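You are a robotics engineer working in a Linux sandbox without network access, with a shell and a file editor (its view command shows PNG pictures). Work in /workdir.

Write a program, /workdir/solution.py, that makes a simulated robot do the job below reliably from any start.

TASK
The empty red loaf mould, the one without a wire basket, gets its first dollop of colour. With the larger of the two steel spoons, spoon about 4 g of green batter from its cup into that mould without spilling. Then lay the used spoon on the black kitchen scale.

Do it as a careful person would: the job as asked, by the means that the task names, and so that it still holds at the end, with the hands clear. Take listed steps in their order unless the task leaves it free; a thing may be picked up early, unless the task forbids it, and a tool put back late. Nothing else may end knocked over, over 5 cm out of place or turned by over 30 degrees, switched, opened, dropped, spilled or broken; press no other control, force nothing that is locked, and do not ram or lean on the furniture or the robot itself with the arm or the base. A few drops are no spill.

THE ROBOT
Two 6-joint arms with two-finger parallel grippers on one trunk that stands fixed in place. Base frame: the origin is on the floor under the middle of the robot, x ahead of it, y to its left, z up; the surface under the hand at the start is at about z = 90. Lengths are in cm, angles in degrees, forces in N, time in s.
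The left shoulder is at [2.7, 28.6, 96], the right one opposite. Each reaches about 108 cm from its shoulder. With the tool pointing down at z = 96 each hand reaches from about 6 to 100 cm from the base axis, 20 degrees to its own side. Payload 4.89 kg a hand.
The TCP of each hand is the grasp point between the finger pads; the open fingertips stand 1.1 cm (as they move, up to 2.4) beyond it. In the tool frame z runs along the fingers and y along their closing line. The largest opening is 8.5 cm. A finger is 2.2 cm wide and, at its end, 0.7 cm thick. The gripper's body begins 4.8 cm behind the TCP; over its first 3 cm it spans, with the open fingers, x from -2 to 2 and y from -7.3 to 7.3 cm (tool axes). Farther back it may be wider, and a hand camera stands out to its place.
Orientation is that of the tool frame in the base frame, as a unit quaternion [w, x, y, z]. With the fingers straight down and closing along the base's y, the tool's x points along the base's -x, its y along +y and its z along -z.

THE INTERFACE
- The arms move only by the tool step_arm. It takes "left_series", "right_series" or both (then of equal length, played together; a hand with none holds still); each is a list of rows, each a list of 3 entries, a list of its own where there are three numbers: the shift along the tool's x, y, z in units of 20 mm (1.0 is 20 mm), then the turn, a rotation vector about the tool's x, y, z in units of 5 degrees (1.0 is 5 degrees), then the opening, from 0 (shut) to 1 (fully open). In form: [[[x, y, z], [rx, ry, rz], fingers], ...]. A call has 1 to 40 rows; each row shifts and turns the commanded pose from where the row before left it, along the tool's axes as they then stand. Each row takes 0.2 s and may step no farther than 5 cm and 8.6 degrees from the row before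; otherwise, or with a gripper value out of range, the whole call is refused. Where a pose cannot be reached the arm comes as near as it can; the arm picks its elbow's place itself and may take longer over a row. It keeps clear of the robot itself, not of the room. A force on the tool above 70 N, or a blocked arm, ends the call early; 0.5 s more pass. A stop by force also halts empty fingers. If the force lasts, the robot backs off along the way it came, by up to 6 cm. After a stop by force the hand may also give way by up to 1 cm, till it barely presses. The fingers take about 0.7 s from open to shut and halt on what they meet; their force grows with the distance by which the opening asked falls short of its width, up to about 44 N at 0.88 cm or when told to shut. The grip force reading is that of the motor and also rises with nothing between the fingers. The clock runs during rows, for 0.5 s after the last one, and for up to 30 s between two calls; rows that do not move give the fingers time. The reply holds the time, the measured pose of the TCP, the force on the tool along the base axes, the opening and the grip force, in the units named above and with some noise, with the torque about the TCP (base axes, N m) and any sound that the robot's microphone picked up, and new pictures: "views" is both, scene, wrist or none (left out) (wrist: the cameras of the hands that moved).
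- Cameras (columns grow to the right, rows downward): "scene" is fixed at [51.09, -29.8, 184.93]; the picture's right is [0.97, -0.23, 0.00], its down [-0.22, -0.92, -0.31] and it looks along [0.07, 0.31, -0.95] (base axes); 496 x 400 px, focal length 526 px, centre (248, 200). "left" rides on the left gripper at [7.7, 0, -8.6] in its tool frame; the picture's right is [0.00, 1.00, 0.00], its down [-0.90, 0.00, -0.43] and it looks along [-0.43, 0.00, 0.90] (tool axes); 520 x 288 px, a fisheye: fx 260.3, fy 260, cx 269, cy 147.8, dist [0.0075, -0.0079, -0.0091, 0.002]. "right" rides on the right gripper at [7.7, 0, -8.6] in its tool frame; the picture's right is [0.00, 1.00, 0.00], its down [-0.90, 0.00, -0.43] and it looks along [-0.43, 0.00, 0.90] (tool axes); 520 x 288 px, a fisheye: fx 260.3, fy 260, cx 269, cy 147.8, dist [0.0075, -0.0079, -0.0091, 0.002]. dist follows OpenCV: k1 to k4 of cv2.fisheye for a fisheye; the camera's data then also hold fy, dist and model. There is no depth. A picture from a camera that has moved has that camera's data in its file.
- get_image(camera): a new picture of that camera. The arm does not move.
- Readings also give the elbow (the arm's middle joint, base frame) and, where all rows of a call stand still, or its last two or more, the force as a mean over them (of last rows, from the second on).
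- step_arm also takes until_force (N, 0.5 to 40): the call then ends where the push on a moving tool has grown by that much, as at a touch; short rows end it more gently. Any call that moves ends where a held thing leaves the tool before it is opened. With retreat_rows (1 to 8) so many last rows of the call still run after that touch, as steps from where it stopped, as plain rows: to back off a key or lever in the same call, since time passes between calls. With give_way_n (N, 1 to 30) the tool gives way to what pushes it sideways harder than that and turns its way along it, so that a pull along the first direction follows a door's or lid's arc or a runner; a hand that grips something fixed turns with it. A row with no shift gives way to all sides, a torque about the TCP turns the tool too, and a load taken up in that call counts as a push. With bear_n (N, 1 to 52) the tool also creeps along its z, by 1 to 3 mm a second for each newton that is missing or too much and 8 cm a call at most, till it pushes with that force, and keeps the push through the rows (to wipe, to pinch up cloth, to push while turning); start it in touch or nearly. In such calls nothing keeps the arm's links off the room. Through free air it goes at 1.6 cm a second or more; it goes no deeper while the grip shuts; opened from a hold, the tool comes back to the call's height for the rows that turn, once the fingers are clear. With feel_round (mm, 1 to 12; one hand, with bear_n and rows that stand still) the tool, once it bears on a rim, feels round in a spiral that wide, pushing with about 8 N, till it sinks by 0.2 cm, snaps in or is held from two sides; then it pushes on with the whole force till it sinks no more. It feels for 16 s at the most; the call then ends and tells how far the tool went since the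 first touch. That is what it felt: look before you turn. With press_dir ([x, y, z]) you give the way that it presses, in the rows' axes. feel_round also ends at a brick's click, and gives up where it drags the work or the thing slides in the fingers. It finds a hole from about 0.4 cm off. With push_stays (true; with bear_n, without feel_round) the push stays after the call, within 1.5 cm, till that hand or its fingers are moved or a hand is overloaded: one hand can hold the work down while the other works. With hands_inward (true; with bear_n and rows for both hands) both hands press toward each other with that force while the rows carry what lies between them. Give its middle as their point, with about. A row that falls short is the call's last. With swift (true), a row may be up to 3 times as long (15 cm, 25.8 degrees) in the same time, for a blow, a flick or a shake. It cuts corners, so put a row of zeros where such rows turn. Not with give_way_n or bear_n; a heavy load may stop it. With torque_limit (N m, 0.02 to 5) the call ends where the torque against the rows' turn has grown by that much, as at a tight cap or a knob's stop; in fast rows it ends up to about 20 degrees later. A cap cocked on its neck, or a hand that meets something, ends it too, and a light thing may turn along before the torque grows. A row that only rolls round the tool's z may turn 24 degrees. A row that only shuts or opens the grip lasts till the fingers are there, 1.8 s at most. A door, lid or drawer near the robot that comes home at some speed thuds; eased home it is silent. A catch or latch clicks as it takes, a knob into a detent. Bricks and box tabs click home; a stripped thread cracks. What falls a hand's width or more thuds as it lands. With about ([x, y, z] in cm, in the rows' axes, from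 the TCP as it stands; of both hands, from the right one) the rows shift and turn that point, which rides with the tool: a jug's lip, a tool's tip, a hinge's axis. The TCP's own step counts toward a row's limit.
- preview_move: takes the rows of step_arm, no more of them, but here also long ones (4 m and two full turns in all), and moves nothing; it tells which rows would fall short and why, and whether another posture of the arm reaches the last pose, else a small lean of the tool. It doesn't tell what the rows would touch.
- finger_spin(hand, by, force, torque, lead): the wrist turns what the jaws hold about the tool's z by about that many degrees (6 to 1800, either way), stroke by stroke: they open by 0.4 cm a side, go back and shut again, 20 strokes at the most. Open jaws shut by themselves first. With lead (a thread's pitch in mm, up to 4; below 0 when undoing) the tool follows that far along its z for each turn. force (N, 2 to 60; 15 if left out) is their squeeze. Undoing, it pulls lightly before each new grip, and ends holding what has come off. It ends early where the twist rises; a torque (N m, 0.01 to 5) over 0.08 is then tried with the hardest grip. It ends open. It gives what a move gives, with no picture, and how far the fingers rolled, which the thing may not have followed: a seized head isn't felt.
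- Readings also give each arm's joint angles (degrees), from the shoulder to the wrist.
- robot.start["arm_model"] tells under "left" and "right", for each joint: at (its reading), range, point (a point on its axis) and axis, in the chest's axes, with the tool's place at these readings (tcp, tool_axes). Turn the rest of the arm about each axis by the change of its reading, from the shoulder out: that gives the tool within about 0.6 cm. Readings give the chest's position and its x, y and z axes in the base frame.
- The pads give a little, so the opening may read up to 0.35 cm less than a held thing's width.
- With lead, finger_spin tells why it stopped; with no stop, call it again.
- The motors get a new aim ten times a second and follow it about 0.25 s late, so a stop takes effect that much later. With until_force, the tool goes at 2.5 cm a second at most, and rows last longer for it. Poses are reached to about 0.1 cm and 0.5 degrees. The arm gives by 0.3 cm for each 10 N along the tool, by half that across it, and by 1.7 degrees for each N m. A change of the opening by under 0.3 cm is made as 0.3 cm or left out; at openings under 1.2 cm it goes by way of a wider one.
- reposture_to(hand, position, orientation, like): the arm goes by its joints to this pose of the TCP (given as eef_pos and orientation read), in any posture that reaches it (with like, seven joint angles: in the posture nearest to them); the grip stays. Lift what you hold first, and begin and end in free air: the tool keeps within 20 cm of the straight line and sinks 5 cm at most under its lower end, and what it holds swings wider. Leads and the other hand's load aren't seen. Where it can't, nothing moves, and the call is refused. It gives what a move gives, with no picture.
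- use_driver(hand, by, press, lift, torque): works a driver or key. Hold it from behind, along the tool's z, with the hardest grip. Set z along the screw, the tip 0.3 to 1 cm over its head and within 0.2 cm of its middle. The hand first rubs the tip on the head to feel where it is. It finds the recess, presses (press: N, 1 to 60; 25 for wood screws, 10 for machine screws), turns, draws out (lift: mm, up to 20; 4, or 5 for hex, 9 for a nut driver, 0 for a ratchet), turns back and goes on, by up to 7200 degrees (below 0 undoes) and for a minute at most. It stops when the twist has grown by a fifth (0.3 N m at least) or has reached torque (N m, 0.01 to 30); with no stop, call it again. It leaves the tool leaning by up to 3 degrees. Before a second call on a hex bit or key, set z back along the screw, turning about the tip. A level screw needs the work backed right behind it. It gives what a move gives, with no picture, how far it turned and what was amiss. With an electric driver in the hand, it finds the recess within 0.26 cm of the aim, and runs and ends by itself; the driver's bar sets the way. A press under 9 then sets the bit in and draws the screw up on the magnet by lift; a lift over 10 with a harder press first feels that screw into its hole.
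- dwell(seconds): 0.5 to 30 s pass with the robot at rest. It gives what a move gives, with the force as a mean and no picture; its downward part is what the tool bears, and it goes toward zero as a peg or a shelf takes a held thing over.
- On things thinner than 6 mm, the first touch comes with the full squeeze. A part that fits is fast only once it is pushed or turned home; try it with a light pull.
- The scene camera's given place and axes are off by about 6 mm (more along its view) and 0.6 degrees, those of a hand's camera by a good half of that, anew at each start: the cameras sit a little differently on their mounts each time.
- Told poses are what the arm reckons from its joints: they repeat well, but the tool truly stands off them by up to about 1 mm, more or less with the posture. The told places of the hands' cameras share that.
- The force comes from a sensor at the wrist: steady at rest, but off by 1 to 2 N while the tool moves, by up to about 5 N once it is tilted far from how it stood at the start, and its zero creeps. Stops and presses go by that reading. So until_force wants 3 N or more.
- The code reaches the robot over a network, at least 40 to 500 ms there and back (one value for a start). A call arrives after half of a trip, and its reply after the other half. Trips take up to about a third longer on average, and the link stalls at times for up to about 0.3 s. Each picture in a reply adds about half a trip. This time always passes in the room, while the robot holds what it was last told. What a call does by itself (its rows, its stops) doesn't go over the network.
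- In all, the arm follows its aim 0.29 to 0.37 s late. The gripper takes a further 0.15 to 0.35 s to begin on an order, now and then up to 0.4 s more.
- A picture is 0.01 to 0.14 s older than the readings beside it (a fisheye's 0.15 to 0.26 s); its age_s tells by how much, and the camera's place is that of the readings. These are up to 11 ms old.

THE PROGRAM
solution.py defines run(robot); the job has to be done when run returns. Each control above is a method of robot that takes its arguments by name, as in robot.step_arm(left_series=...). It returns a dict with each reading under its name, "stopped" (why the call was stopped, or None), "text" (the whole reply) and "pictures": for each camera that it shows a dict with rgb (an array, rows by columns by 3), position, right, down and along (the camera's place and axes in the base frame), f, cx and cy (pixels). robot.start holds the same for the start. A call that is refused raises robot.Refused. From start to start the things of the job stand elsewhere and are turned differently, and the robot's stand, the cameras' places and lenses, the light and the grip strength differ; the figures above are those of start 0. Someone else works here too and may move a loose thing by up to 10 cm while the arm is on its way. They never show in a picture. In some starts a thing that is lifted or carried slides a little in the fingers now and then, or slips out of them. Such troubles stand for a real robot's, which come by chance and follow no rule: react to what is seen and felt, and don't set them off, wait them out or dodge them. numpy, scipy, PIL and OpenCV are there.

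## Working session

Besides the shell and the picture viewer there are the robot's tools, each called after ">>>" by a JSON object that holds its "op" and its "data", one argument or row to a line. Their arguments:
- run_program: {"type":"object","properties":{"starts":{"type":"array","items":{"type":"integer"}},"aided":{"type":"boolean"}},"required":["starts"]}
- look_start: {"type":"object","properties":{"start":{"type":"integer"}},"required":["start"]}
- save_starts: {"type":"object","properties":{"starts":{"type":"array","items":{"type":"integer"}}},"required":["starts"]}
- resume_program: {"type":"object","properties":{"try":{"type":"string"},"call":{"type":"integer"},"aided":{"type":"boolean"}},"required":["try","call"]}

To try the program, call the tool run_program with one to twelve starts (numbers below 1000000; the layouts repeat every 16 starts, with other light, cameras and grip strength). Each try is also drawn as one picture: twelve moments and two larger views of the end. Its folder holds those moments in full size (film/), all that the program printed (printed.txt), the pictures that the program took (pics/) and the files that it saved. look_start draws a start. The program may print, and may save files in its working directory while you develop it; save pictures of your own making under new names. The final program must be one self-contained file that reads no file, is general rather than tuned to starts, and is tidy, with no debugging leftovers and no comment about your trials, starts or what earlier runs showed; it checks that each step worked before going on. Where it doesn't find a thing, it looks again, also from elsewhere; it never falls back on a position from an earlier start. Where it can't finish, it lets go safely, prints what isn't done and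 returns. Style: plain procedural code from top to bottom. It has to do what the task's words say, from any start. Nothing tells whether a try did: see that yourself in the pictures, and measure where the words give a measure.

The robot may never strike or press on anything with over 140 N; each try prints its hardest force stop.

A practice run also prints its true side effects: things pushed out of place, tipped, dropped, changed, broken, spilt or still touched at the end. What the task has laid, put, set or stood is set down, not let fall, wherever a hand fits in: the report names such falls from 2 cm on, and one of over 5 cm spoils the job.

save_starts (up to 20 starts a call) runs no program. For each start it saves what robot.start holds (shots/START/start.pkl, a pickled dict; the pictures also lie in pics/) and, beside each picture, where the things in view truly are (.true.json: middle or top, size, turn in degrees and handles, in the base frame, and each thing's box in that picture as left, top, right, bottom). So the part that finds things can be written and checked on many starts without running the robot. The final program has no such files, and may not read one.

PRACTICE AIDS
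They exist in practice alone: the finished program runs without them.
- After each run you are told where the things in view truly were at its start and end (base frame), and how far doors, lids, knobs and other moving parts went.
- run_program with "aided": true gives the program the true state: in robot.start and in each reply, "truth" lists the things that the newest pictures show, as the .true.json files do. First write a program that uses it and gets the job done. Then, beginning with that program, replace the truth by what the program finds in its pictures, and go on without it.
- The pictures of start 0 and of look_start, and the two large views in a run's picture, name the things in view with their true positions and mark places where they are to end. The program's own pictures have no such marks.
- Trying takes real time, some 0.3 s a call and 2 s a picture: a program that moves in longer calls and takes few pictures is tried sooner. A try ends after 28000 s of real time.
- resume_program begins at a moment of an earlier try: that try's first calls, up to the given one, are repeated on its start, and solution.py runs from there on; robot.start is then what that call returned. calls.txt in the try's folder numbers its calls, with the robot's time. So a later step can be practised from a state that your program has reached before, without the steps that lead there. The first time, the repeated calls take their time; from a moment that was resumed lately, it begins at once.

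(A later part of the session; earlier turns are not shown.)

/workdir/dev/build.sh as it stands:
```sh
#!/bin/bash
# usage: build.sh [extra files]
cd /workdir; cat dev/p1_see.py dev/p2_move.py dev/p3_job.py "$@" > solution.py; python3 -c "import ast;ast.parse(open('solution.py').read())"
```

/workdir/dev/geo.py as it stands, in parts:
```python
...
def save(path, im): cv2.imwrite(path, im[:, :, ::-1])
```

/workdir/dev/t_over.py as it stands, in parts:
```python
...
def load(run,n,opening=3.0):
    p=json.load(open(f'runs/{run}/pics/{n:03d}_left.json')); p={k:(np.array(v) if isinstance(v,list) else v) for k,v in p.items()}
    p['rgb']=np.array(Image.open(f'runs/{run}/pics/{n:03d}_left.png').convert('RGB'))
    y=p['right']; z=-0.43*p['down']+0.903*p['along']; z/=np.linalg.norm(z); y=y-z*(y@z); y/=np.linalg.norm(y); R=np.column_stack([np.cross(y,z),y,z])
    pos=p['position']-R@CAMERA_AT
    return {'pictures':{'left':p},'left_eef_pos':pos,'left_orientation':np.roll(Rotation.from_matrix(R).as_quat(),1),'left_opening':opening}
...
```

>>> {"op": "run_program", "data": {
  "starts": [1150,131,137],
  "aided": true
}}

```text
start 1150: the program ran to its end; ended at 320 s after 138 calls; force stops 0; side effects: none; picture: runs/046_start1150/film.png
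truly, at the start (base frame, cm): spoon middle [62.6, 52.8, 90.9], turned 127.0 degrees; cup of green batter middle [61.7, -7.0, 95.0], turned -110.0 degrees; empty loaf mould middle [88.5, 1.7, 94.7], turned -92.0 degrees; kitchen scale pan top [76.8, -27.0, 91.8], turned -90.0 degrees; kitchen scale tare button middle [66.4, -32.5, 91.9], slid to -0.0 (shut 0.0, open 0.2); kitchen scale middle [75.0, -27.0, 90.9], turned -90.0 degrees
truly, at the end (base frame, cm): spoon middle [76.1, -26.1, 92.7], turned -50.0 degrees; cup of green batter middle [60.9, -7.7, 95.0], turned -111.0 degrees; empty loaf mould middle [88.5, 1.7, 94.7], turned -92.0 degrees; kitchen scale pan top [76.8, -27.0, 91.8], turned -90.0 degrees; kitchen scale middle [75.0, -27.0, 90.9], turned -90.0 degrees; kitchen scale tare button middle [66.4, -32.5, 91.9], slid to -0.0 (shut 0.0, open 0.2); wire basket middle [106.4, 5.2, 95.7], turned -79.0 degrees; rainbow soap loaf middle [106.5, 4.9, 95.2]; loaf mould middle [106.5, 5.0, 95.3], turned -79.0 degrees; teal spatula spoon middle [98.0, -37.5, 90.4], turned 6.0 degrees
truly, parts that move: kitchen scale tare button slides from 0 (shut) to 2 (open) mm: -0 at the start, -0 to -0 on the way, -0 at the end; top left drawer unit drawer slides from 0 (shut) to 475 (open) mm: 0 at the start, 0 to 0 on the way, 0 at the end; emulsifying disc turns from 0 (shut) to 360 (open) degrees: 0 at the start, 0 to 0 on the way, 0 at the end; second left drawer unit drawer slides from 0 (shut) to 475 (open) mm: 0 at the start, 0 to 0 on the way, 0 at the end; dial turns from 0 (shut) to 355 (open) degrees: 0 at the start, 0 to 0 on the way, 0 at the end
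Setback: the spoon has slipped out of the fingers
Setback: the spoon has slipped out of the fingers
Setback: the spoon has slipped out of the fingers
load 5.39; load 4.33; The spoon holds about 4.3 g of batter.
load 0.00; The batter is in the mould and the spoon lies on the scale.

start 131: the program ran to its end; ended at 160 s after 56 calls; force stops 0; side effects: none; picture: runs/046_start131/film.png
truly, at the start (base frame, cm): spoon middle [79.5, 56.4, 90.9], turned -36.0 degrees; cup of green batter middle [72.0, 10.0, 95.0], turned 122.0 degrees; empty loaf mould middle [86.5, 8.5, 94.7], turned -83.0 degrees; kitchen scale pan top [76.8, -22.0, 91.8], turned -90.0 degrees; kitchen scale tare button middle [66.4, -27.5, 91.9], slid to -0.0 (shut 0.0, open 0.2); kitchen scale middle [75.0, -22.0, 90.9], turned -90.0 degrees
truly, at the end (base frame, cm): spoon middle [76.0, -20.8, 92.7], turned -49.0 degrees; cup of green batter middle [72.0, 9.9, 95.0], turned 122.0 degrees; empty loaf mould middle [86.5, 8.5, 94.7], turned -83.0 degrees; kitchen scale pan top [76.8, -22.0, 91.8], turned -90.0 degrees; kitchen scale middle [75.0, -22.0, 90.9], turned -90.0 degrees; kitchen scale tare button middle [66.4, -27.5, 91.9], slid to -0.0 (shut 0.0, open 0.2); lid middle [65.0, -90.5, 110.6], turned -110.0 degrees; wire basket middle [106.4, 10.2, 95.7], turned -79.0 degrees; rainbow soap loaf middle [106.5, 10.0, 95.2]; loaf mould middle [106.5, 10.0, 95.3], turned -79.0 degrees
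truly, parts that move: kitchen scale tare button slides from 0 (shut) to 2 (open) mm: -0 at the start, -0 to -0 on the way, -0 at the end; top left drawer unit drawer slides from 0 (shut) to 475 (open) mm: 0 at the start, 0 to 0 on the way, 0 at the end; dial turns from 0 (shut) to 355 (open) degrees: 0 at the start, 0 to 0 on the way, 0 at the end; second left drawer unit drawer slides from 0 (shut) to 475 (open) mm: 0 at the start, 0 to 0 on the way, 0 at the end
load 4.97; Setback: forced
load 0.00; Setback: the spoon is no longer where it was seen
load 3.97; The spoon holds about 4.0 g of batter.
load 0.00; The batter is in the mould and the spoon lies on the scale.

start 137: the program ran to its end; ended at 237 s after 67 calls; force stops 0; side effects: none; picture: runs/046_start137/film.png
truly, at the start (base frame, cm): spoon middle [69.1, 53.1, 90.9], turned -42.0 degrees; cup of green batter middle [60.9, -0.4, 95.0], turned 20.0 degrees; empty loaf mould middle [80.0, 5.0, 94.7], turned -90.0 degrees; kitchen scale pan top [71.8, -27.0, 91.8], turned -90.0 degrees; kitchen scale tare button middle [61.4, -32.5, 91.9], slid to -0.0 (shut 0.0, open 0.2); kitchen scale middle [70.0, -27.0, 90.9], turned -90.0 degrees
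truly, at the end (base frame, cm): spoon middle [71.2, -25.6, 92.7], turned -50.0 degrees; cup of green batter middle [60.9, -0.4, 95.0], turned 20.0 degrees; empty loaf mould middle [80.0, 5.0, 94.7], turned -90.0 degrees; kitchen scale pan top [71.8, -27.0, 91.8], turned -90.0 degrees; kitchen scale middle [70.0, -27.0, 90.9], turned -90.0 degrees; kitchen scale tare button middle [61.4, -32.5, 91.9], slid to -0.0 (shut 0.0, open 0.2); wire basket middle [101.4, 5.2, 95.7], turned -79.0 degrees; rainbow soap loaf middle [101.5, 5.0, 95.2]; loaf mould middle [101.5, 5.0, 95.3], turned -79.0 degrees; teal spatula spoon middle [93.0, -37.5, 90.4], turned 6.0 degrees
truly, parts that move: kitchen scale tare button slides from 0 (shut) to 2 (open) mm: -0 at the start, -0 to -0 on the way, -0 at the end; top left drawer unit drawer slides from 0 (shut) to 475 (open) mm: 0 at the start, 0 to 0 on the way, 0 at the end; dial turns from 0 (shut) to 355 (open) degrees: 0 at the start, 0 to 0 on the way, 0 at the end; second left drawer unit drawer slides from 0 (shut) to 475 (open) mm: 0 at the start, 0 to 0 on the way, 0 at the end
Setback: the spoon is no longer where it was seen
load 4.45; Setback: forced
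load 1.17; load 0.00; load 3.36; load 3.10; load 4.23; The spoon holds about 4.2 g of batter.
load 0.00; The batter is in the mould and the spoon lies on the scale.
```

```bash
cd /workdir && for s in 1150 131; do echo == $s; grep -v '^find scene' runs/046_start$s/log.txt | grep -v '^  t.*None$' | cut -c1-150 | sed -n '5,60p'; done
```

```text
== 1150
find hand large spoon [ 63.09  52.22 129.42] 0.48 next 0.20 err [ 0.49 -0.58] 2.4 tilt 0
find hand large spoon [ 62.73  52.75 127.1 ] 0.43 next 0.12 err [ 0.13 -0.05] 0.1 tilt 0
near large spoon [ 62.67  52.89 126.77] 0.72 err [0.07 0.09] -0.2 tilt 0
  t 46.1 [61.77 53.98 92.35] open 2.99 0.0 F [-0.2, 0.0, 1.2] stopped in row 14 (left hand): the force on the tool changed
set_down [71.72 51.76 92.6 ] lean 0
find hand large spoon [ 71.21  52.1  316.99] 0.27 next 0.11 err [ 0.41 -0.6 ] 1.0 tilt 2
near large spoon [ 70.63  52.45 318.17] 0.55 err [-0.17 -0.25] 2.2 tilt 2
  t 78.1 [71.12 52.16 92.5 ] open 2.99 0.1 F [1.3, 0.2, 5.2] stopped in row 15 (left hand): the force on the tool changed
hold t 83.5 True [0. 0. 0. 0. 0. 0.] 0.61 open 0.65 centre err [ 0.07 -0.12  0.02] tilt 11 est 0
find hand large spoon [ 69.25  46.14 307.18] 0.35 next 0.07 err [ 0.05 -0.26] 0.2 tilt 14
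find hand large spoon [ 69.47  46.05 307.32] 0.28 next 0.12 err [ 0.27 -0.35] 0.3 tilt 14
find hand large spoon [ 69.01  46.83 301.53] 0.19 next 0.12 err [-0.19  0.43] -5.5 tilt 14
near large spoon [ 69.57  46.44 303.8 ] 0.46 err [0.37 0.04] -3.2 tilt 14
  t 122.3 [70.32 45.25 92.36] open 2.99 0.1 F [-0.3, 0.1, 0.9] stopped in row 15 (left hand): the force on the tool changed
set_down [72.   45.84 92.6 ] lean 0
find hand large spoon [ 70.94  46.75 315.89] 0.39 next 0.11 err [ 0.04 -0.15] 1.9 tilt 14
near large spoon [ 70.89  46.67 314.32] 0.53 err [-0.01 -0.23] 0.3 tilt 14
  t 149.4 [71.31 46.24 92.53] open 2.99 0.0 F [1.4, 0.1, 5.2] stopped in row 15 (left hand): the force on the tool changed
hold t 154.7 True [0. 0. 0. 0. 0. 0.] 0.53 open 0.65 centre err [ 0.12 -0.05  0.13] tilt 1 est 0
find hand large spoon [ 69.41  35.36 296.93] 0.37 next 0.13 err [ 0.31 -0.34] -1.1 tilt 17
find hand large spoon [ 69.26  35.2  298.32] 0.31 next 0.15 err [ 0.16 -0.5 ] 0.3 tilt 17
find hand large spoon [ 69.19  35.22 298.58] 0.32 next 0.13 err [ 0.09 -0.48] 0.6 tilt 17
near large spoon [ 69.05  35.51 296.45] 0.50 err [-0.05 -0.19] -1.6 tilt 17
  t 189.2 [69.68 34.26 92.35] open 2.99 0.1 F [-0.3, 0.1, 0.9] stopped in row 15 (left hand): the force on the tool changed
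find hand large spoon [ 69.38  36.07 296.43] 0.33 next 0.21 err [ 0.18 -0.23] 0.4 tilt 14
find hand large spoon [ 69.42  36.07 296.28] 0.34 next 0.09 err [ 0.22 -0.23] 0.3 tilt 14
near large spoon [ 69.4   36.11 294.82] 0.54 err [ 0.2  -0.19] -1.2 tilt 14
  t 226.7 [70.07 34.91 92.37] open 2.99 0.8 F [0.5, 0.6, 1.2] stopped in row 14 (left hand): the force on the tool changed
set_down [72.41 35.08 92.6 ] lean 0
find hand large spoon [ 71.53  35.85 314.  ] 0.33 next 0.13 err [ 0.23 -0.35] 0.0 tilt 14
near large spoon [ 71.29  35.93 314.4 ] 0.53 err [-0.01 -0.27] 0.4 tilt 14
  t 252.0 [71.72 35.48 92.52] open 2.99 0.1 F [0.9, 0.7, 5.2] stopped in row 15 (left hand): the force on the tool changed
hold t 257.1 True [0. 0. 0. 0. 0. 0.] 0.53 open 0.68 centre err [ 0.21 -0.09  0.04] tilt 0 est 0
hold t 261.8 True [0. 0. 0. 0. 0. 0.] 0.73 open 0.65 centre err [-0.06 -0.01 -0.1 ] tilt 2 est 0
near cup of green batter [61.64 -7.19  0.  ] 0.97 err [-0.06 -0.19] 0.0 tilt 0
hold t 271.0 True [0. 0. 0. 0. 0. 0.] 0.73 open 0.65 centre err [0.05 0.03 0.39] tilt 4 est 0
load 5.39 0.50
hold t 273.1 True [0. 0. 0. 0. 0. 0.] 0.73 open 0.65 centre err [0.05 0.08 0.41] tilt 4 est 0
near cup of green batter [61.63 -7.24  0.  ] 0.97 err [-0.07 -0.24] 0.0 tilt 0
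hold t 282.5 True [0. 0. 0. 0. 0. 0.] 0.68 open 0.65 centre err [0.06 0.04 0.37] tilt 4 est 0
load 4.33 0.39
hold t 286.5 True [0. 0. 0. 0. 0. 0.] 0.77 open 0.65 centre err [0.01 0.01 0.37] tilt 4 est 0
near empty mould [88.63  1.42 88.1 ] 0.75 err [ 0.13 -0.28] 0.1 tilt 0
hold t 299.3 True [0. 0. 0. 0. 0. 0.] 0.67 open 0.65 centre err [-0.01  0.06  0.37] tilt 5 est 0
load 0.00 0.12
dollop True 301.5
hold t 304.8 True [0. 0. 0. 0. 0. 0.] 0.69 open 0.65 centre err [0.01 0.08 0.41] tilt 4 est 0
near kitchen scale [ 75.21 -27.21   0.04] 0.90 err [ 0.21 -0.21] 0.0 tilt 0
set_down [ 76.47 -26.56  94.95] lean 36
find hand large spoon [ 76.3  -26.52 309.72] 0.82 next 0.31 err [ 0.2  -0.42] -0.3 tilt 0
== 131
find hand large spoon [ 79.2   56.91 325.65] 0.21 next 0.06 err [-0.3   0.51] 1.7 tilt 0
near large spoon [ 79.48  56.45 323.32] 0.54 err [-0.02  0.05] -0.7 tilt 0
  t 36.8 [79.92 56.15 92.5 ] open 3.04 0.0 F [1.5, 2.5, 0.0] stopped in row 15 (left hand): the force on the tool changed
hold t 42.2 True [0. 0. 0. 0. 0. 0.] 0.63 open 0.65 centre err [-0.12  0.01 -0.01] tilt 1 est 0
hold t 46.5 True [0. 0. 0. 0. 0. 0.] 0.69 open 0.65 centre err [0.06 0.08 0.05] tilt 1 est 0
near cup of green batter [71.98 10.07  0.  ] 0.93 err [-0.02  0.07] 0.0 tilt 0
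load 4.97 0.31
hold t 56.7 True [0. 0. 0. 0. 0. 0.] 0.78 open 0.65 centre err [0.06 0.04 0.02] tilt 1 est 0
near cup of green batter [71.91  9.94  0.  ] 0.94 err [-0.09  0.04] 0.0 tilt 0
load 0.00 0.13
set_down [79.92 56.12 92.75] lean 40
find hand large spoon [ 79.54  56.53 323.24] 0.40 next 0.08 err [0.04 0.13] 0.2 tilt 0
near large spoon [ 79.08  56.14 323.68] 0.27 err [-5.42  6.74] -2.3 tilt 12
find hand large spoon [ 84.49  49.37 326.12] 0.33 next 0.20 err [-0.01 -0.13] 0.1 tilt 14
find hand large spoon [ 84.55  49.34 326.08] 0.35 next 0.06 err [ 0.05 -0.16] 0.1 tilt 14
near large spoon [ 84.47  49.44 326.14] 0.52 err [-0.03 -0.06] 0.1 tilt 14
  t 105.2 [84.82 49.16 92.47] open 3.01 0.1 F [1.7, 1.9, 0.0] stopped in row 15 (left hand): the force on the tool changed
hold t 110.7 True [0. 0. 0. 0. 0. 0.] 0.66 open 0.65 centre err [-0.    0.02 -0.04] tilt 10 est 0
hold t 115.3 True [0. 0. 0. 0. 0. 0.] 0.74 open 0.65 centre err [ 0.04  0.   -0.02] tilt 9 est 0
near cup of green batter [71.92  9.94  0.  ] 0.92 err [-0.08  0.04] 0.0 tilt 0
hold t 124.8 True [0. 0. 0. 0. 0. 0.] 0.79 open 0.65 centre err [0.11 0.02 0.01] tilt 10 est 0
load 3.97 0.27
hold t 129.0 True [0. 0. 0. 0. 0. 0.] 0.81 open 0.65 centre err [ 0.01 -0.01 -0.03] tilt 9 est 0
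near empty mould [86.36  8.5  97.31] 0.80 err [-0.14  0.  ] 0.3 tilt 0
hold t 141.9 True [ -0.09   0.02  -0.06   0.    -1.11 -12.74] 0.74 open 0.65 centre err [-0.17 -0.01 -0.08] tilt 9 est 12
load 0.00 0.06
dollop True 144.2
hold t 147.6 True [ -0.09   0.02  -0.06   0.    -1.11 -12.74] 0.79 open 0.65 centre err [-0.19  0.02 -0.1 ] tilt 3 est 0
near kitchen scale [ 74.91 -21.97   0.28] 0.95 err [-0.09  0.03] 0.3 tilt 0
set_down [ 75.93 -21.53  94.6 ] lean 41
find hand large spoon [ 75.93 -20.85 311.44] 0.79 next 0.51 err [-0.07 -0.05] 0.4 tilt 0
```

```bash
cd /workdir && python3 - <<'E'
import glob,pickle,numpy as np,cv2
from PIL import Image
rows=[]
for s in (131,137):
    fs=sorted(glob.glob(f'runs/046_start{s}/d*.pkl')); i=[k for k,f in enumerate(fs) if 'load' in f][0]
    ims=[]
    for f in [f for f in fs[i:] if 'load' in f or 'spoon' in f][:9]:
        im=pickle.load(open(f,'rb'))['now']['pictures']['left']['rgb'][20:240,170:370].copy(); cv2.putText(im,f.split('/')[-1][:-4],(2,12),0,.45,(255,255,0)); ims.append(im)
    ims+=[ims[0]*0]*(9-len(ims)); rows.append(np.hstack(ims))
Image.fromarray(np.vstack(rows)).save('v/a.png')
E
```

```text
(no output)
```

View /workdir/v/a.png

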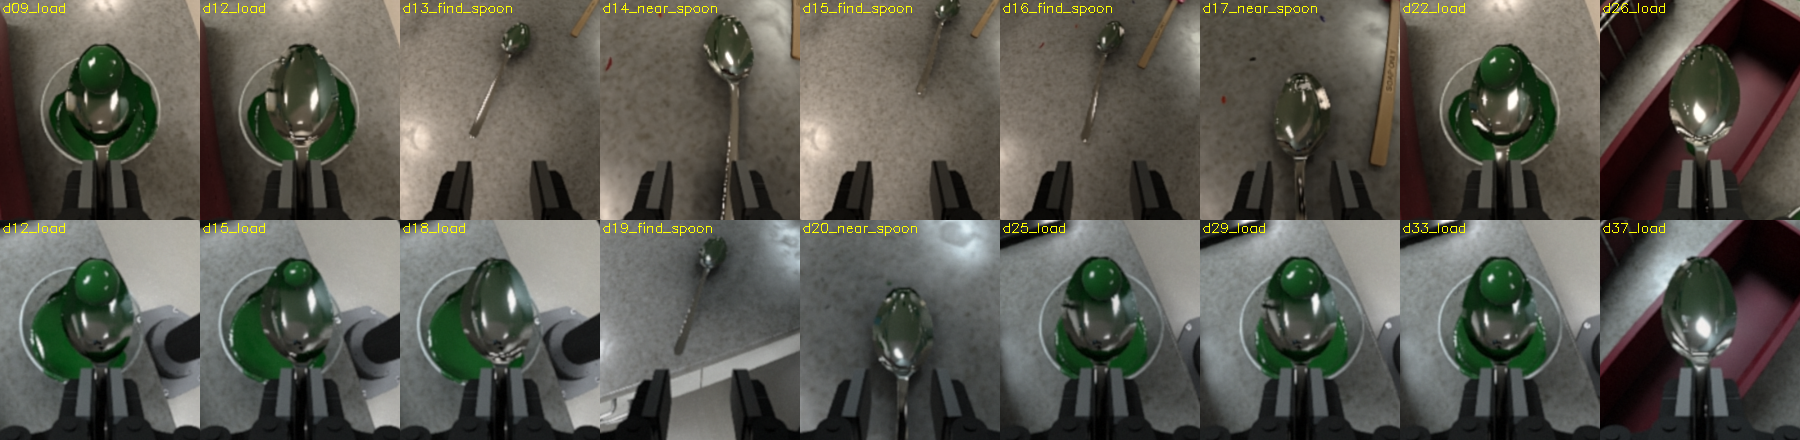

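```bash
cd /workdir && dev/build.sh && mkdir -p old/v6 && cp solution.py dev/p[123]_*.py old/v6/ && diff old/v5/solution.py solution.py | grep '^>' | cut -c1-140 | head -50; python3 -m pyflakes solution.py 2>/dev/null; grep -c debug solution.py
```

```text
>                 rig["fallen"] = True
>     rig.update(hold=np.linalg.inv(way), slip=np.zeros(6), grasps_tried=0, loaded=False)
> FIRST_DIP_HEIGHT = 6.45
> def hover_over(rig, thing, options):
>         travel(rig, plan_stroke(rig, options(rig))[0], look=True)
>             return plan_stroke(rig, options(rig))
> def ways_to_dip(rig):
>     cup, dip = rig["places"][CUP["name"]], [(3, 0.9, rig["dip_height"], 56, 0)] * 2
>     The arm settles above the rim and again inside it, since the cup is narrow and light.
>     A spoon that rolls in the fingers hides its load from the camera and will soon turn on its side."""
>     while rig["dips"] < 12:
>         tilt, enter, dip = np.split(hover_over(rig, CUP, ways_to_dip), np.cumsum([1 + TILTED[0], IN_CUP[0]]))
>         rig.update(loaded=True, dips=rig["dips"] + 1)
>         grams, roll = measure_load(rig), abs(rig["slip"][5])
>         if abs(grams - WANTED_GRAMS) < 0.38 + 0.07 * rig["dips"] and roll < 25:
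>         if roll > 15:
>             raise Setback("the spoon has rolled in the fingers")
>         rig["dip_height"] = np.clip(rig["dip_height"] + np.clip((grams - WANTED_GRAMS) / 4, -0.4, 0.4), 5.6, 7.5)
> def empty_into_cup(rig):
>     """Holds the spoon tilted over the cup till its batter has run back."""
>     for _ in range(3):
>         tilt = hover_over(rig, CUP, ways_to_dip)[:1 + TILTED[0]]
>         move(rig, tilt, rest=25)
>         move(rig, tilt[::-1], look=True)
>         if measure_load(rig) < 0.5:
>             break
>     rig["loaded"] = False
> 
> 
>     for aside in (0, 7, -7):
>             move(rig, [raised(here @ frame((0, aside, 0)), 3.0)], look=True)
>                fingers=AJAR, hold=None, slip=np.zeros(6), grasps_tried=0, fallen=False,
>                dips=0, dip_height=FIRST_DIP_HEIGHT, loaded=False, tipped=False, served=False)
>     """Does those steps of the job that are still open. After a setback before the pouring, the spoon is gripped afresh."""
>     if rig["hold"] is not None and not rig["tipped"]:
>         if rig["loaded"]:
>             empty_into_cup(rig)
0
```

>>> {"op": "run_program", "data": {
  "starts": [2000,2001,2002,2003,2004,2005,2006,2007,2008,2009,2010,2011]
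}}

```text
start 2000: the program ran to its end; ended at 286 s after 119 calls; force stops 0; side effects: none; picture: runs/047_start2000/film.png
truly, at the start (base frame, cm): spoon middle [58.9, 10.6, 90.9], turned 74.0 degrees; cup of green batter middle [60.5, -10.1, 95.0], turned 85.0 degrees; empty loaf mould middle [78.4, -0.5, 94.7], turned -98.0 degrees; kitchen scale pan top [71.8, -27.0, 91.8], turned -90.0 degrees; kitchen scale tare button middle [61.4, -32.5, 91.9], slid to -0.0 (shut 0.0, open 0.2); kitchen scale middle [70.0, -27.0, 90.9], turned -90.0 degrees; empty mixing cup middle [87.0, -52.5, 95.0], turned -90.0 degrees; swirl stick middle [93.0, -42.5, 90.3], turned 1.0 degrees
truly, at the end (base frame, cm): spoon middle [71.4, -25.5, 92.7], turned -50.0 degrees; cup of green batter middle [60.5, -10.1, 95.0], turned 85.0 degrees; empty loaf mould middle [78.4, -0.5, 94.7], turned -98.0 degrees; kitchen scale pan top [71.8, -27.0, 91.8], turned -90.0 degrees; kitchen scale middle [70.0, -27.0, 90.9], turned -90.0 degrees; kitchen scale tare button middle [61.4, -32.5, 91.9], slid to -0.0 (shut 0.0, open 0.2); wire basket middle [101.4, 5.2, 95.7], turned -79.0 degrees; rainbow soap loaf middle [101.5, 4.9, 95.2]; loaf mould middle [101.5, 5.0, 95.3], turned -79.0 degrees; teal spatula spoon middle [93.0, -37.5, 90.4], turned 6.0 degrees
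truly, parts that move: kitchen scale tare button slides from 0 (shut) to 2 (open) mm: -0 at the start, -0 to -0 on the way, -0 at the end; trigger of the thermometer slides from 0 (shut) to 5 (open) mm: -0 at the start, -0 to -0 on the way, -0 at the end; key of the stick blender slides from 0 (shut) to 3 (open) mm: -0 at the start, -0 to -0 on the way, -0 at the end; left bench cupboard door turns from 0 (shut) to 108 (open) degrees: 0 at the start, 0 to 0 on the way, 0 at the end
Setback: the spoon is no longer where it was seen
Setback: the spoon has slipped out of the fingers
Setback: the spoon has slipped out of the fingers
Setback: the spoon has slipped out of the fingers
The spoon holds about 3.9 g of batter.
The batter is in the mould and the spoon lies on the scale.

start 2001: the program ran to its end; ended at 154 s after 50 calls; force stops 0; side effects: none; picture: runs/047_start2001/film.png
truly, at the start (base frame, cm): spoon middle [78.7, 62.1, 90.9], turned -85.0 degrees; cup of green batter middle [70.3, 10.9, 95.0], turned -167.0 degrees; empty loaf mould middle [83.8, 6.6, 94.7], turned 93.0 degrees; kitchen scale pan top [76.8, -22.0, 91.8], turned -90.0 degrees; kitchen scale tare button middle [66.4, -27.5, 91.9], slid to -0.0 (shut 0.0, open 0.2); kitchen scale middle [75.0, -22.0, 90.9], turned -90.0 degrees
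truly, at the end (base frame, cm): spoon middle [76.6, -20.5, 92.7], turned -70.0 degrees; cup of green batter middle [70.3, 10.9, 95.0], turned -167.0 degrees; empty loaf mould middle [83.8, 6.6, 94.7], turned 93.0 degrees; kitchen scale pan top [76.8, -22.0, 91.8], turned -90.0 degrees; kitchen scale middle [75.0, -22.0, 90.9], turned -90.0 degrees; kitchen scale tare button middle [66.4, -27.5, 91.9], slid to -0.0 (shut 0.0, open 0.2); lid middle [65.0, -90.5, 110.6], turned -110.0 degrees; wire basket middle [106.4, 10.2, 95.7], turned -79.0 degrees; rainbow soap loaf middle [106.5, 10.0, 95.2]
truly, parts that move: kitchen scale tare button slides from 0 (shut) to 2 (open) mm: -0 at the start, -0 to -0 on the way, -0 at the end; top left drawer unit drawer slides from 0 (shut) to 475 (open) mm: 0 at the start, 0 to 0 on the way, 0 at the end; dial turns from 0 (shut) to 355 (open) degrees: 0 at the start, 0 to 0 on the way, 0 at the end; second left drawer unit drawer slides from 0 (shut) to 475 (open) mm: 0 at the start, 0 to 0 on the way, 0 at the end; hot plate stir dial turns from 0 (shut) to 180 (open) degrees: 0 at the start, 0 to 0 on the way, 0 at the end
Setback: the spoon is no longer where it was seen
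The spoon holds about 4.0 g of batter.
The batter is in the mould and the spoon lies on the scale.

start 2002: the program ran to its end; ended at 147 s after 48 calls; force stops 0; side effects: none; picture: runs/047_start2002/film.png
truly, at the start (base frame, cm): spoon middle [61.0, 44.5, 90.9], turned 16.0 degrees; cup of green batter middle [65.8, 7.6, 95.0], turned -41.0 degrees; empty loaf mould middle [84.1, -1.3, 94.7], turned 93.0 degrees; kitchen scale pan top [71.8, -32.0, 91.8], turned -90.0 degrees; kitchen scale tare button middle [61.4, -37.5, 91.9], slid to -0.0 (shut 0.0, open 0.2); kitchen scale middle [70.0, -32.0, 90.9], turned -90.0 degrees
truly, at the end (base frame, cm): spoon middle [71.2, -31.1, 92.7], turned -48.0 degrees; cup of green batter middle [65.8, 7.6, 95.0], turned -41.0 degrees; empty loaf mould middle [84.1, -1.3, 94.7], turned 93.0 degrees; kitchen scale pan top [71.8, -32.0, 91.8], turned -90.0 degrees; kitchen scale middle [70.0, -32.0, 90.9], turned -90.0 degrees; kitchen scale tare button middle [61.4, -37.5, 91.9], slid to -0.0 (shut 0.0, open 0.2); wire basket middle [101.4, 0.2, 95.7], turned -79.0 degrees; rainbow soap loaf middle [101.5, -0.1, 95.2]; loaf mould middle [101.5, 0.0, 95.3], turned -79.0 degrees; teal spatula spoon middle [93.0, -42.5, 90.4], turned 6.0 degrees
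truly, parts that move: kitchen scale tare button slides from 0 (shut) to 2 (open) mm: -0 at the start, -0 to -0 on the way, -0 at the end; top left drawer unit drawer slides from 0 (shut) to 475 (open) mm: 0 at the start, 0 to 0 on the way, 0 at the end; second left drawer unit drawer slides from 0 (shut) to 475 (open) mm: 0 at the start, 0 to 0 on the way, 0 at the end
The spoon holds about 4.0 g of batter.
The batter is in the mould and the spoon lies on the scale.

start 2003: the program ran to its end; ended at 129 s after 50 calls; force stops 0; side effects: none; picture: runs/047_start2003/film.png
truly, at the start (base frame, cm): spoon middle [79.5, 56.4, 90.9], turned -36.0 degrees; cup of green batter middle [72.0, 10.0, 95.0], turned 122.0 degrees; empty loaf mould middle [86.5, 8.5, 94.7], turned -83.0 degrees; kitchen scale pan top [76.8, -22.0, 91.8], turned -90.0 degrees; kitchen scale tare button middle [66.4, -27.5, 91.9], slid to -0.0 (shut 0.0, open 0.2); kitchen scale middle [75.0, -22.0, 90.9], turned -90.0 degrees; pink spatula spoon middle [91.2, 35.8, 90.4], turned -47.0 degrees
truly, at the end (base frame, cm): spoon middle [76.6, -20.4, 92.7], turned -70.0 degrees; cup of green batter middle [72.0, 10.0, 95.0], turned 122.0 degrees; empty loaf mould middle [86.5, 8.5, 94.7], turned -83.0 degrees; kitchen scale pan top [76.8, -22.0, 91.8], turned -90.0 degrees; kitchen scale middle [75.0, -22.0, 90.9], turned -90.0 degrees; kitchen scale tare button middle [66.4, -27.5, 91.9], slid to -0.0 (shut 0.0, open 0.2); wire basket middle [106.4, 10.2, 95.7], turned -79.0 degrees; rainbow soap loaf middle [106.5, 10.0, 95.2]; loaf mould middle [106.5, 10.0, 95.3], turned -79.0 degrees
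truly, parts that move: kitchen scale tare button slides from 0 (shut) to 2 (open) mm: -0 at the start, -0 to -0 on the way, -0 at the end; top left drawer unit drawer slides from 0 (shut) to 475 (open) mm: 0 at the start, 0 to 0 on the way, 0 at the end; dial turns from 0 (shut) to 355 (open) degrees: 0 at the start, 0 to 0 on the way, 0 at the end; second left drawer unit drawer slides from 0 (shut) to 475 (open) mm: 0 at the start, 0 to 0 on the way, 0 at the end
Setback: the spoon has turned on its side in the fingers
Setback: the spoon has slipped out of the fingers
The spoon holds about 4.3 g of batter.
The batter is in the mould and the spoon lies on the scale.

start 2004: the program ran to its end; ended at 142 s after 44 calls; force stops 0; side effects: none; picture: runs/047_start2004/film.png
truly, at the start (base frame, cm): spoon middle [80.8, 50.6, 90.9], turned 131.0 degrees; cup of green batter middle [69.4, 7.3, 95.0], turned -161.0 degrees; empty loaf mould middle [87.9, 1.0, 94.7], turned -91.0 degrees; kitchen scale pan top [76.8, -27.0, 91.8], turned -90.0 degrees; kitchen scale tare button middle [66.4, -32.5, 91.9], slid to -0.0 (shut 0.0, open 0.2); kitchen scale middle [75.0, -27.0, 90.9], turned -90.0 degrees
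truly, at the end (base frame, cm): spoon middle [75.9, -25.8, 92.7], turned -50.0 degrees; cup of green batter middle [69.4, 7.3, 95.0], turned -161.0 degrees; empty loaf mould middle [87.9, 1.0, 94.7], turned -91.0 degrees; kitchen scale pan top [76.8, -27.0, 91.8], turned -90.0 degrees; kitchen scale middle [75.0, -27.0, 90.9], turned -90.0 degrees; kitchen scale tare button middle [66.4, -32.5, 91.9], slid to -0.0 (shut 0.0, open 0.2); wire basket middle [106.4, 5.2, 95.7], turned -79.0 degrees; rainbow soap loaf middle [106.5, 4.9, 95.2]; loaf mould middle [106.5, 5.0, 95.3], turned -79.0 degrees
truly, parts that move: kitchen scale tare button slides from 0 (shut) to 2 (open) mm: -0 at the start, -0 to -0 on the way, -0 at the end; top left drawer unit drawer slides from 0 (shut) to 475 (open) mm: 0 at the start, 0 to 0 on the way, 0 at the end; dial turns from 0 (shut) to 355 (open) degrees: 0 at the start, 0 to 0 on the way, 0 at the end; second left drawer unit drawer slides from 0 (shut) to 475 (open) mm: 0 at the start, 0 to 0 on the way, 0 at the end
The spoon holds about 4.2 g of batter.
The batter is in the mould and the spoon lies on the scale.

start 2005: the program ran to its end; ended at 141 s after 47 calls; force stops 0; side effects: none; picture: runs/047_start2005/film.png
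truly, at the start (base frame, cm): spoon middle [63.6, 46.0, 90.9], turned 42.0 degrees; cup of green batter middle [63.3, 18.0, 95.0], turned -171.0 degrees; empty loaf mould middle [85.0, 5.0, 94.7], turned -90.0 degrees; kitchen scale pan top [76.8, -27.0, 91.8], turned -90.0 degrees; kitchen scale tare button middle [66.4, -32.5, 91.9], slid to -0.0 (shut 0.0, open 0.2); kitchen scale middle [75.0, -27.0, 90.9], turned -90.0 degrees
truly, at the end (base frame, cm): spoon middle [76.2, -25.9, 92.7], turned -51.0 degrees; cup of green batter middle [63.3, 18.0, 95.0], turned -171.0 degrees; empty loaf mould middle [85.0, 5.0, 94.7], turned -90.0 degrees; kitchen scale pan top [76.8, -27.0, 91.8], turned -90.0 degrees; kitchen scale middle [75.0, -27.0, 90.9], turned -90.0 degrees; kitchen scale tare button middle [66.4, -32.5, 91.9], slid to -0.0 (shut 0.0, open 0.2); wire basket middle [106.4, 5.2, 95.7], turned -79.0 degrees; rainbow soap loaf middle [106.5, 4.9, 95.2]; loaf mould middle [106.5, 5.0, 95.3], turned -79.0 degrees; teal spatula spoon middle [98.0, -37.5, 90.4], turned 6.0 degrees
truly, parts that move: kitchen scale tare button slides from 0 (shut) to 2 (open) mm: -0 at the start, -0 to -0 on the way, -0 at the end; key of the stick blender slides from 0 (shut) to 3 (open) mm: -0 at the start, -0 to -0 on the way, -0 at the end; top left drawer unit drawer slides from 0 (shut) to 475 (open) mm: 0 at the start, 0 to 0 on the way, 0 at the end
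The spoon holds about 4.0 g of batter.
The batter is in the mould and the spoon lies on the scale.

start 2006: the program ran to its end; ended at 183 s after 58 calls; force stops 0; side effects: none; picture: runs/047_start2006/film.png
truly, at the start (base frame, cm): spoon middle [74.3, 46.2, 90.9], turned 14.0 degrees; cup of green batter middle [66.8, 12.3, 95.0], turned -42.0 degrees; empty loaf mould middle [81.7, -2.3, 94.7], turned -84.0 degrees; kitchen scale pan top [76.8, -32.0, 91.8], turned -90.0 degrees; kitchen scale tare button middle [66.4, -37.5, 91.9], slid to -0.0 (shut 0.0, open 0.2)
truly, at the end (base frame, cm): spoon middle [76.0, -30.8, 92.7], turned -50.0 degrees; cup of green batter middle [65.9, 9.9, 95.0], turned -47.0 degrees; empty loaf mould middle [81.7, -2.3, 94.7], turned -84.0 degrees; kitchen scale pan top [76.8, -32.0, 91.8], turned -90.0 degrees; kitchen scale middle [75.0, -32.0, 90.9], turned -90.0 degrees; kitchen scale tare button middle [66.4, -37.5, 91.9], slid to -0.0 (shut 0.0, open 0.2); wire basket middle [106.4, 0.2, 95.7], turned -79.0 degrees; rainbow soap loaf middle [106.5, 0.0, 95.2]; loaf mould middle [106.5, 0.0, 95.3], turned -79.0 degrees; teal spatula spoon middle [98.0, -42.5, 90.4], turned 6.0 degrees
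truly, parts that move: kitchen scale tare button slides from 0 (shut) to 2 (open) mm: -0 at the start, -0 to -0 on the way, -0 at the end; top left drawer unit drawer slides from 0 (shut) to 475 (open) mm: 0 at the start, 0 to 0 on the way, 0 at the end; dial turns from 0 (shut) to 355 (open) degrees: 0 at the start, 0 to 0 on the way, 0 at the end; second left drawer unit drawer slides from 0 (shut) to 475 (open) mm: 0 at the start, 0 to 0 on the way, 0 at the end
The spoon holds about 4.6 g of batter.
The batter is in the mould and the spoon lies on the scale.

start 2007: the program ran to its end; ended at 153 s after 50 calls; force stops 0; side effects: none; picture: runs/047_start2007/film.png
truly, at the start (base frame, cm): spoon middle [90.7, 48.2, 90.9], turned 31.0 degrees; cup of green batter middle [69.3, -9.2, 95.0], turned 135.0 degrees; empty loaf mould middle [85.0, 5.0, 94.7], turned -90.0 degrees; kitchen scale pan top [76.8, -27.0, 91.8], turned -90.0 degrees; kitchen scale tare button middle [66.4, -32.5, 91.9], slid to -0.0 (shut 0.0, open 0.2); kitchen scale middle [75.0, -27.0, 90.9], turned -90.0 degrees
truly, at the end (base frame, cm): spoon middle [76.0, -25.9, 92.7], turned -50.0 degrees; cup of green batter middle [69.3, -9.2, 95.0], turned 135.0 degrees; empty loaf mould middle [85.0, 5.0, 94.7], turned -90.0 degrees; kitchen scale pan top [76.8, -27.0, 91.8], turned -90.0 degrees; kitchen scale middle [75.0, -27.0, 90.9], turned -90.0 degrees; kitchen scale tare button middle [66.4, -32.5, 91.9], slid to -0.0 (shut 0.0, open 0.2); wire basket middle [106.4, 5.2, 95.7], turned -79.0 degrees; rainbow soap loaf middle [106.5, 5.0, 95.2]; loaf mould middle [106.5, 5.0, 95.3], turned -79.0 degrees; teal spatula spoon middle [98.0, -37.5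, 90.4], turned 6.0 degrees
truly, parts that move: kitchen scale tare button slides from 0 (shut) to 2 (open) mm: -0 at the start, -0 to -0 on the way, -0 at the end; top left drawer unit drawer slides from 0 (shut) to 475 (open) mm: 0 at the start, 0 to 0 on the way, 0 at the end; dial turns from 0 (shut) to 355 (open) degrees: 0 at the start, 0 to 0 on the way, 0 at the end; second left drawer unit drawer slides from 0 (shut) to 475 (open) mm: 0 at the start, 0 to 0 on the way, 0 at the end
The spoon holds about 3.7 g of batter.
The batter is in the mould and the spoon lies on the scale.

start 2008: the program ran to its end; ended at 313 s after 106 calls; force stops 0; side effects: none; picture: runs/047_start2008/film.png
truly, at the start (base frame, cm): spoon middle [94.1, 46.2, 90.9], turned 22.0 degrees; cup of green batter middle [65.6, 8.0, 95.0], turned 17.0 degrees; empty loaf mould middle [85.0, 5.0, 94.7], turned -90.0 degrees; kitchen scale pan top [76.8, -27.0, 91.8], turned -90.0 degrees; kitchen scale tare button middle [66.4, -32.5, 91.9], slid to -0.0 (shut 0.0, open 0.2); kitchen scale middle [75.0, -27.0, 90.9], turned -90.0 degrees
truly, at the end (base frame, cm): spoon middle [76.2, -25.6, 92.7], turned -50.0 degrees; cup of green batter middle [65.8, 7.0, 95.0], turned 19.0 degrees; empty loaf mould middle [85.0, 5.0, 94.7], turned -90.0 degrees; kitchen scale pan top [76.8, -27.0, 91.8], turned -90.0 degrees; kitchen scale middle [75.0, -27.0, 90.9], turned -90.0 degrees; kitchen scale tare button middle [66.4, -32.5, 91.9], slid to -0.0 (shut 0.0, open 0.2); wire basket middle [106.4, 5.2, 95.7], turned -79.0 degrees; rainbow soap loaf middle [106.5, 5.0, 95.2]; loaf mould middle [106.5, 5.0, 95.3], turned -79.0 degrees; teal spatula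 spoon middle [98.0, -37.5, 90.4], turned 6.0 degrees
truly, parts that move: kitchen scale tare button slides from 0 (shut) to 2 (open) mm: -0 at the start, -0 to -0 on the way, -0 at the end; dial turns from 0 (shut) to 355 (open) degrees: 0 at the start, 0 to 0 on the way, 0 at the end; top left drawer unit drawer slides from 0 (shut) to 475 (open) mm: 0 at the start, 0 to 0 on the way, 0 at the end; castor oil pump slides from 0 (shut) to 22 (open) mm: -0 at the start, -0 to -0 on the way, -0 at the end; hot plate stir dial turns from 0 (shut) to 180 (open) degrees: 0 at the start, 0 to 0 on the way, 0 at the end
Setback: the spoon is no longer where it was seen
Setback: the spoon has rolled in the fingers
Setback: the spoon has turned on its side in the fingers
The spoon holds about 4.4 g of batter.
The batter is in the mould and the spoon lies on the scale.

start 2009: the program ran to its end; ended at 134 s after 41 calls; force stops 0; side effects: none; picture: runs/047_start2009/film.png
truly, at the start (base frame, cm): spoon middle [69.1, 53.1, 90.9], turned -42.0 degrees; cup of green batter middle [60.9, -0.4, 95.0], turned 20.0 degrees; empty loaf mould middle [80.0, 5.0, 94.7], turned -90.0 degrees; kitchen scale pan top [71.8, -27.0, 91.8], turned -90.0 degrees; kitchen scale tare button middle [61.4, -32.5, 91.9], slid to -0.0 (shut 0.0, open 0.2); kitchen scale middle [70.0, -27.0, 90.9], turned -90.0 degrees; pink spatula spoon middle [86.2, 30.8, 90.4], turned -47.0 degrees
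truly, at the end (base frame, cm): spoon middle [71.0, -25.5, 92.7], turned -50.0 degrees; cup of green batter middle [60.9, -0.4, 95.0], turned 20.0 degrees; empty loaf mould middle [80.0, 5.0, 94.7], turned -90.0 degrees; kitchen scale pan top [71.8, -27.0, 91.8], turned -90.0 degrees; kitchen scale middle [70.0, -27.0, 90.9], turned -90.0 degrees; kitchen scale tare button middle [61.4, -32.5, 91.9], slid to -0.0 (shut 0.0, open 0.2); wire basket middle [101.4, 5.2, 95.7], turned -79.0 degrees; rainbow soap loaf middle [101.5, 5.0, 95.2]; loaf mould middle [101.5, 5.0, 95.3], turned -79.0 degrees; teal spatula spoon middle [93.0, -37.5, 90.4], turned 6.0 degrees
truly, parts that move: kitchen scale tare button slides from 0 (shut) to 2 (open) mm: -0 at the start, -0 to -0 on the way, -0 at the end; top left drawer unit drawer slides from 0 (shut) to 475 (open) mm: 0 at the start, 0 to 0 on the way, 0 at the end; dial turns from 0 (shut) to 355 (open) degrees: 0 at the start, 0 to 0 on the way, 0 at the end; second left drawer unit drawer slides from 0 (shut) to 475 (open) mm: 0 at the start, 0 to 0 on the way, 0 at the end
Setback: the spoon is no longer where it was seen
The spoon holds about 4.2 g of batter.
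The batter is in the mould and the spoon lies on the scale.

start 2010: the program ran to its end; ended at 135 s after 44 calls; force stops 0; side effects: none; picture: runs/047_start2010/film.png
truly, at the start (base frame, cm): spoon middle [77.1, 56.3, 90.9], turned -177.0 degrees; cup of green batter middle [56.0, 5.0, 95.0], turned 93.0 degrees; empty loaf mould middle [80.9, 6.6, 94.7], turned 87.0 degrees; kitchen scale pan top [71.8, -22.0, 91.8], turned -90.0 degrees; kitchen scale tare button middle [61.4, -27.5, 91.9], slid to -0.0 (shut 0.0, open 0.2); kitchen scale middle [70.0, -22.0, 90.9], turned -90.0 degrees
truly, at the end (base frame, cm): spoon middle [71.1, -20.8, 92.7], turned -50.0 degrees; cup of green batter middle [56.0, 5.0, 95.0], turned 93.0 degrees; empty loaf mould middle [80.9, 6.6, 94.7], turned 87.0 degrees; kitchen scale pan top [71.8, -22.0, 91.8], turned -90.0 degrees; kitchen scale middle [70.0, -22.0, 90.9], turned -90.0 degrees; kitchen scale tare button middle [61.4, -27.5, 91.9], slid to -0.0 (shut 0.0, open 0.2); lid middle [60.0, -90.5, 110.6], turned -110.0 degrees; wire basket middle [101.4, 10.2, 95.7], turned -79.0 degrees; rainbow soap loaf middle [101.5, 10.0, 95.2]; loaf mould middle [101.5, 10.0, 95.3], turned -79.0 degrees
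truly, parts that move: kitchen scale tare button slides from 0 (shut) to 2 (open) mm: -0 at the start, -0 to -0 on the way, -0 at the end; top left drawer unit drawer slides from 0 (shut) to 475 (open) mm: 0 at the start, 0 to 0 on the way, 0 at the end; dial turns from 0 (shut) to 355 (open) degrees: 0 at the start, 0 to 0 on the way, 0 at the end; second left drawer unit drawer slides from 0 (shut) to 475 (open) mm: 0 at the start, 0 to 0 on the way, 0 at the end
The spoon holds about 4.3 g of batter.
The batter is in the mould and the spoon lies on the scale.

start 2011: the program ran to its end; ended at 139 s after 49 calls; force stops 0; side effects: none; picture: runs/047_start2011/film.png
truly, at the start (base frame, cm): spoon middle [59.3, 22.3, 90.9], turned 88.0 degrees; cup of green batter middle [69.6, 15.5, 95.0], turned 94.0 degrees; empty loaf mould middle [82.5, 2.4, 94.7], turned 95.0 degrees; kitchen scale pan top [76.8, -27.0, 91.8], turned -90.0 degrees; kitchen scale tare button middle [66.4, -32.5, 91.9], slid to -0.0 (shut 0.0, open 0.2); kitchen scale middle [75.0, -27.0, 90.9], turned -90.0 degrees
truly, at the end (base frame, cm): spoon middle [76.1, -25.7, 92.7], turned -50.0 degrees; cup of green batter middle [69.6, 15.5, 95.0], turned 94.0 degrees; empty loaf mould middle [82.5, 2.4, 94.7], turned 95.0 degrees; kitchen scale pan top [76.8, -27.0, 91.8], turned -90.0 degrees; kitchen scale middle [75.0, -27.0, 90.9], turned -90.0 degrees; kitchen scale tare button middle [66.4, -32.5, 91.9], slid to -0.0 (shut 0.0, open 0.2); wire basket middle [106.4, 5.2, 95.7], turned -79.0 degrees; rainbow soap loaf middle [106.5, 4.9, 95.2]; loaf mould middle [106.5, 5.0, 95.3], turned -79.0 degrees
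truly, parts that move: kitchen scale tare button slides from 0 (shut) to 2 (open) mm: -0 at the start, -0 to -0 on the way, -0 at the end; left bench cupboard door turns from 0 (shut) to 108 (open) degrees: 0 at the start, 0 to 0 on the way, 0 at the end
The spoon holds about 3.8 g of batter.
The batter is in the mould and the spoon lies on the scale.
```

```bash
cd /workdir && cat > dev/v_end12.py <<'E'
import sys,glob
from PIL import Image, ImageDraw
ds=sorted(glob.glob(f'/workdir/runs/{sys.argv[1]}_start*'))
W=Image.new('RGB',(4*470,3*420))
for k,d in enumerate(ds):
    x,y=470*(k%4),420*(k//4)
    f=Image.open(sorted(glob.glob(d+'/film/*.png'))[-1]).convert('RGB'); W.paste(f.resize((372,300)),(x-36,y))
    L=sorted(glob.glob(d+'/pics/*left.png'))
    W.paste(Image.open(L[-1]).convert('RGB').crop((130,20,420,200)).resize((193,120)),(x,y+300))
    W.paste(Image.open(L[-3]).convert('RGB').crop((140,60,400,260)).resize((156,120)),(x+195,y+300))
    ImageDraw.Draw(W).text((x+4,y+4),d[-9:],fill=(255,255,0))
W.save('/workdir/v/a.png')
E
python3 dev/v_end12.py 047
```

```text
(no output)
```

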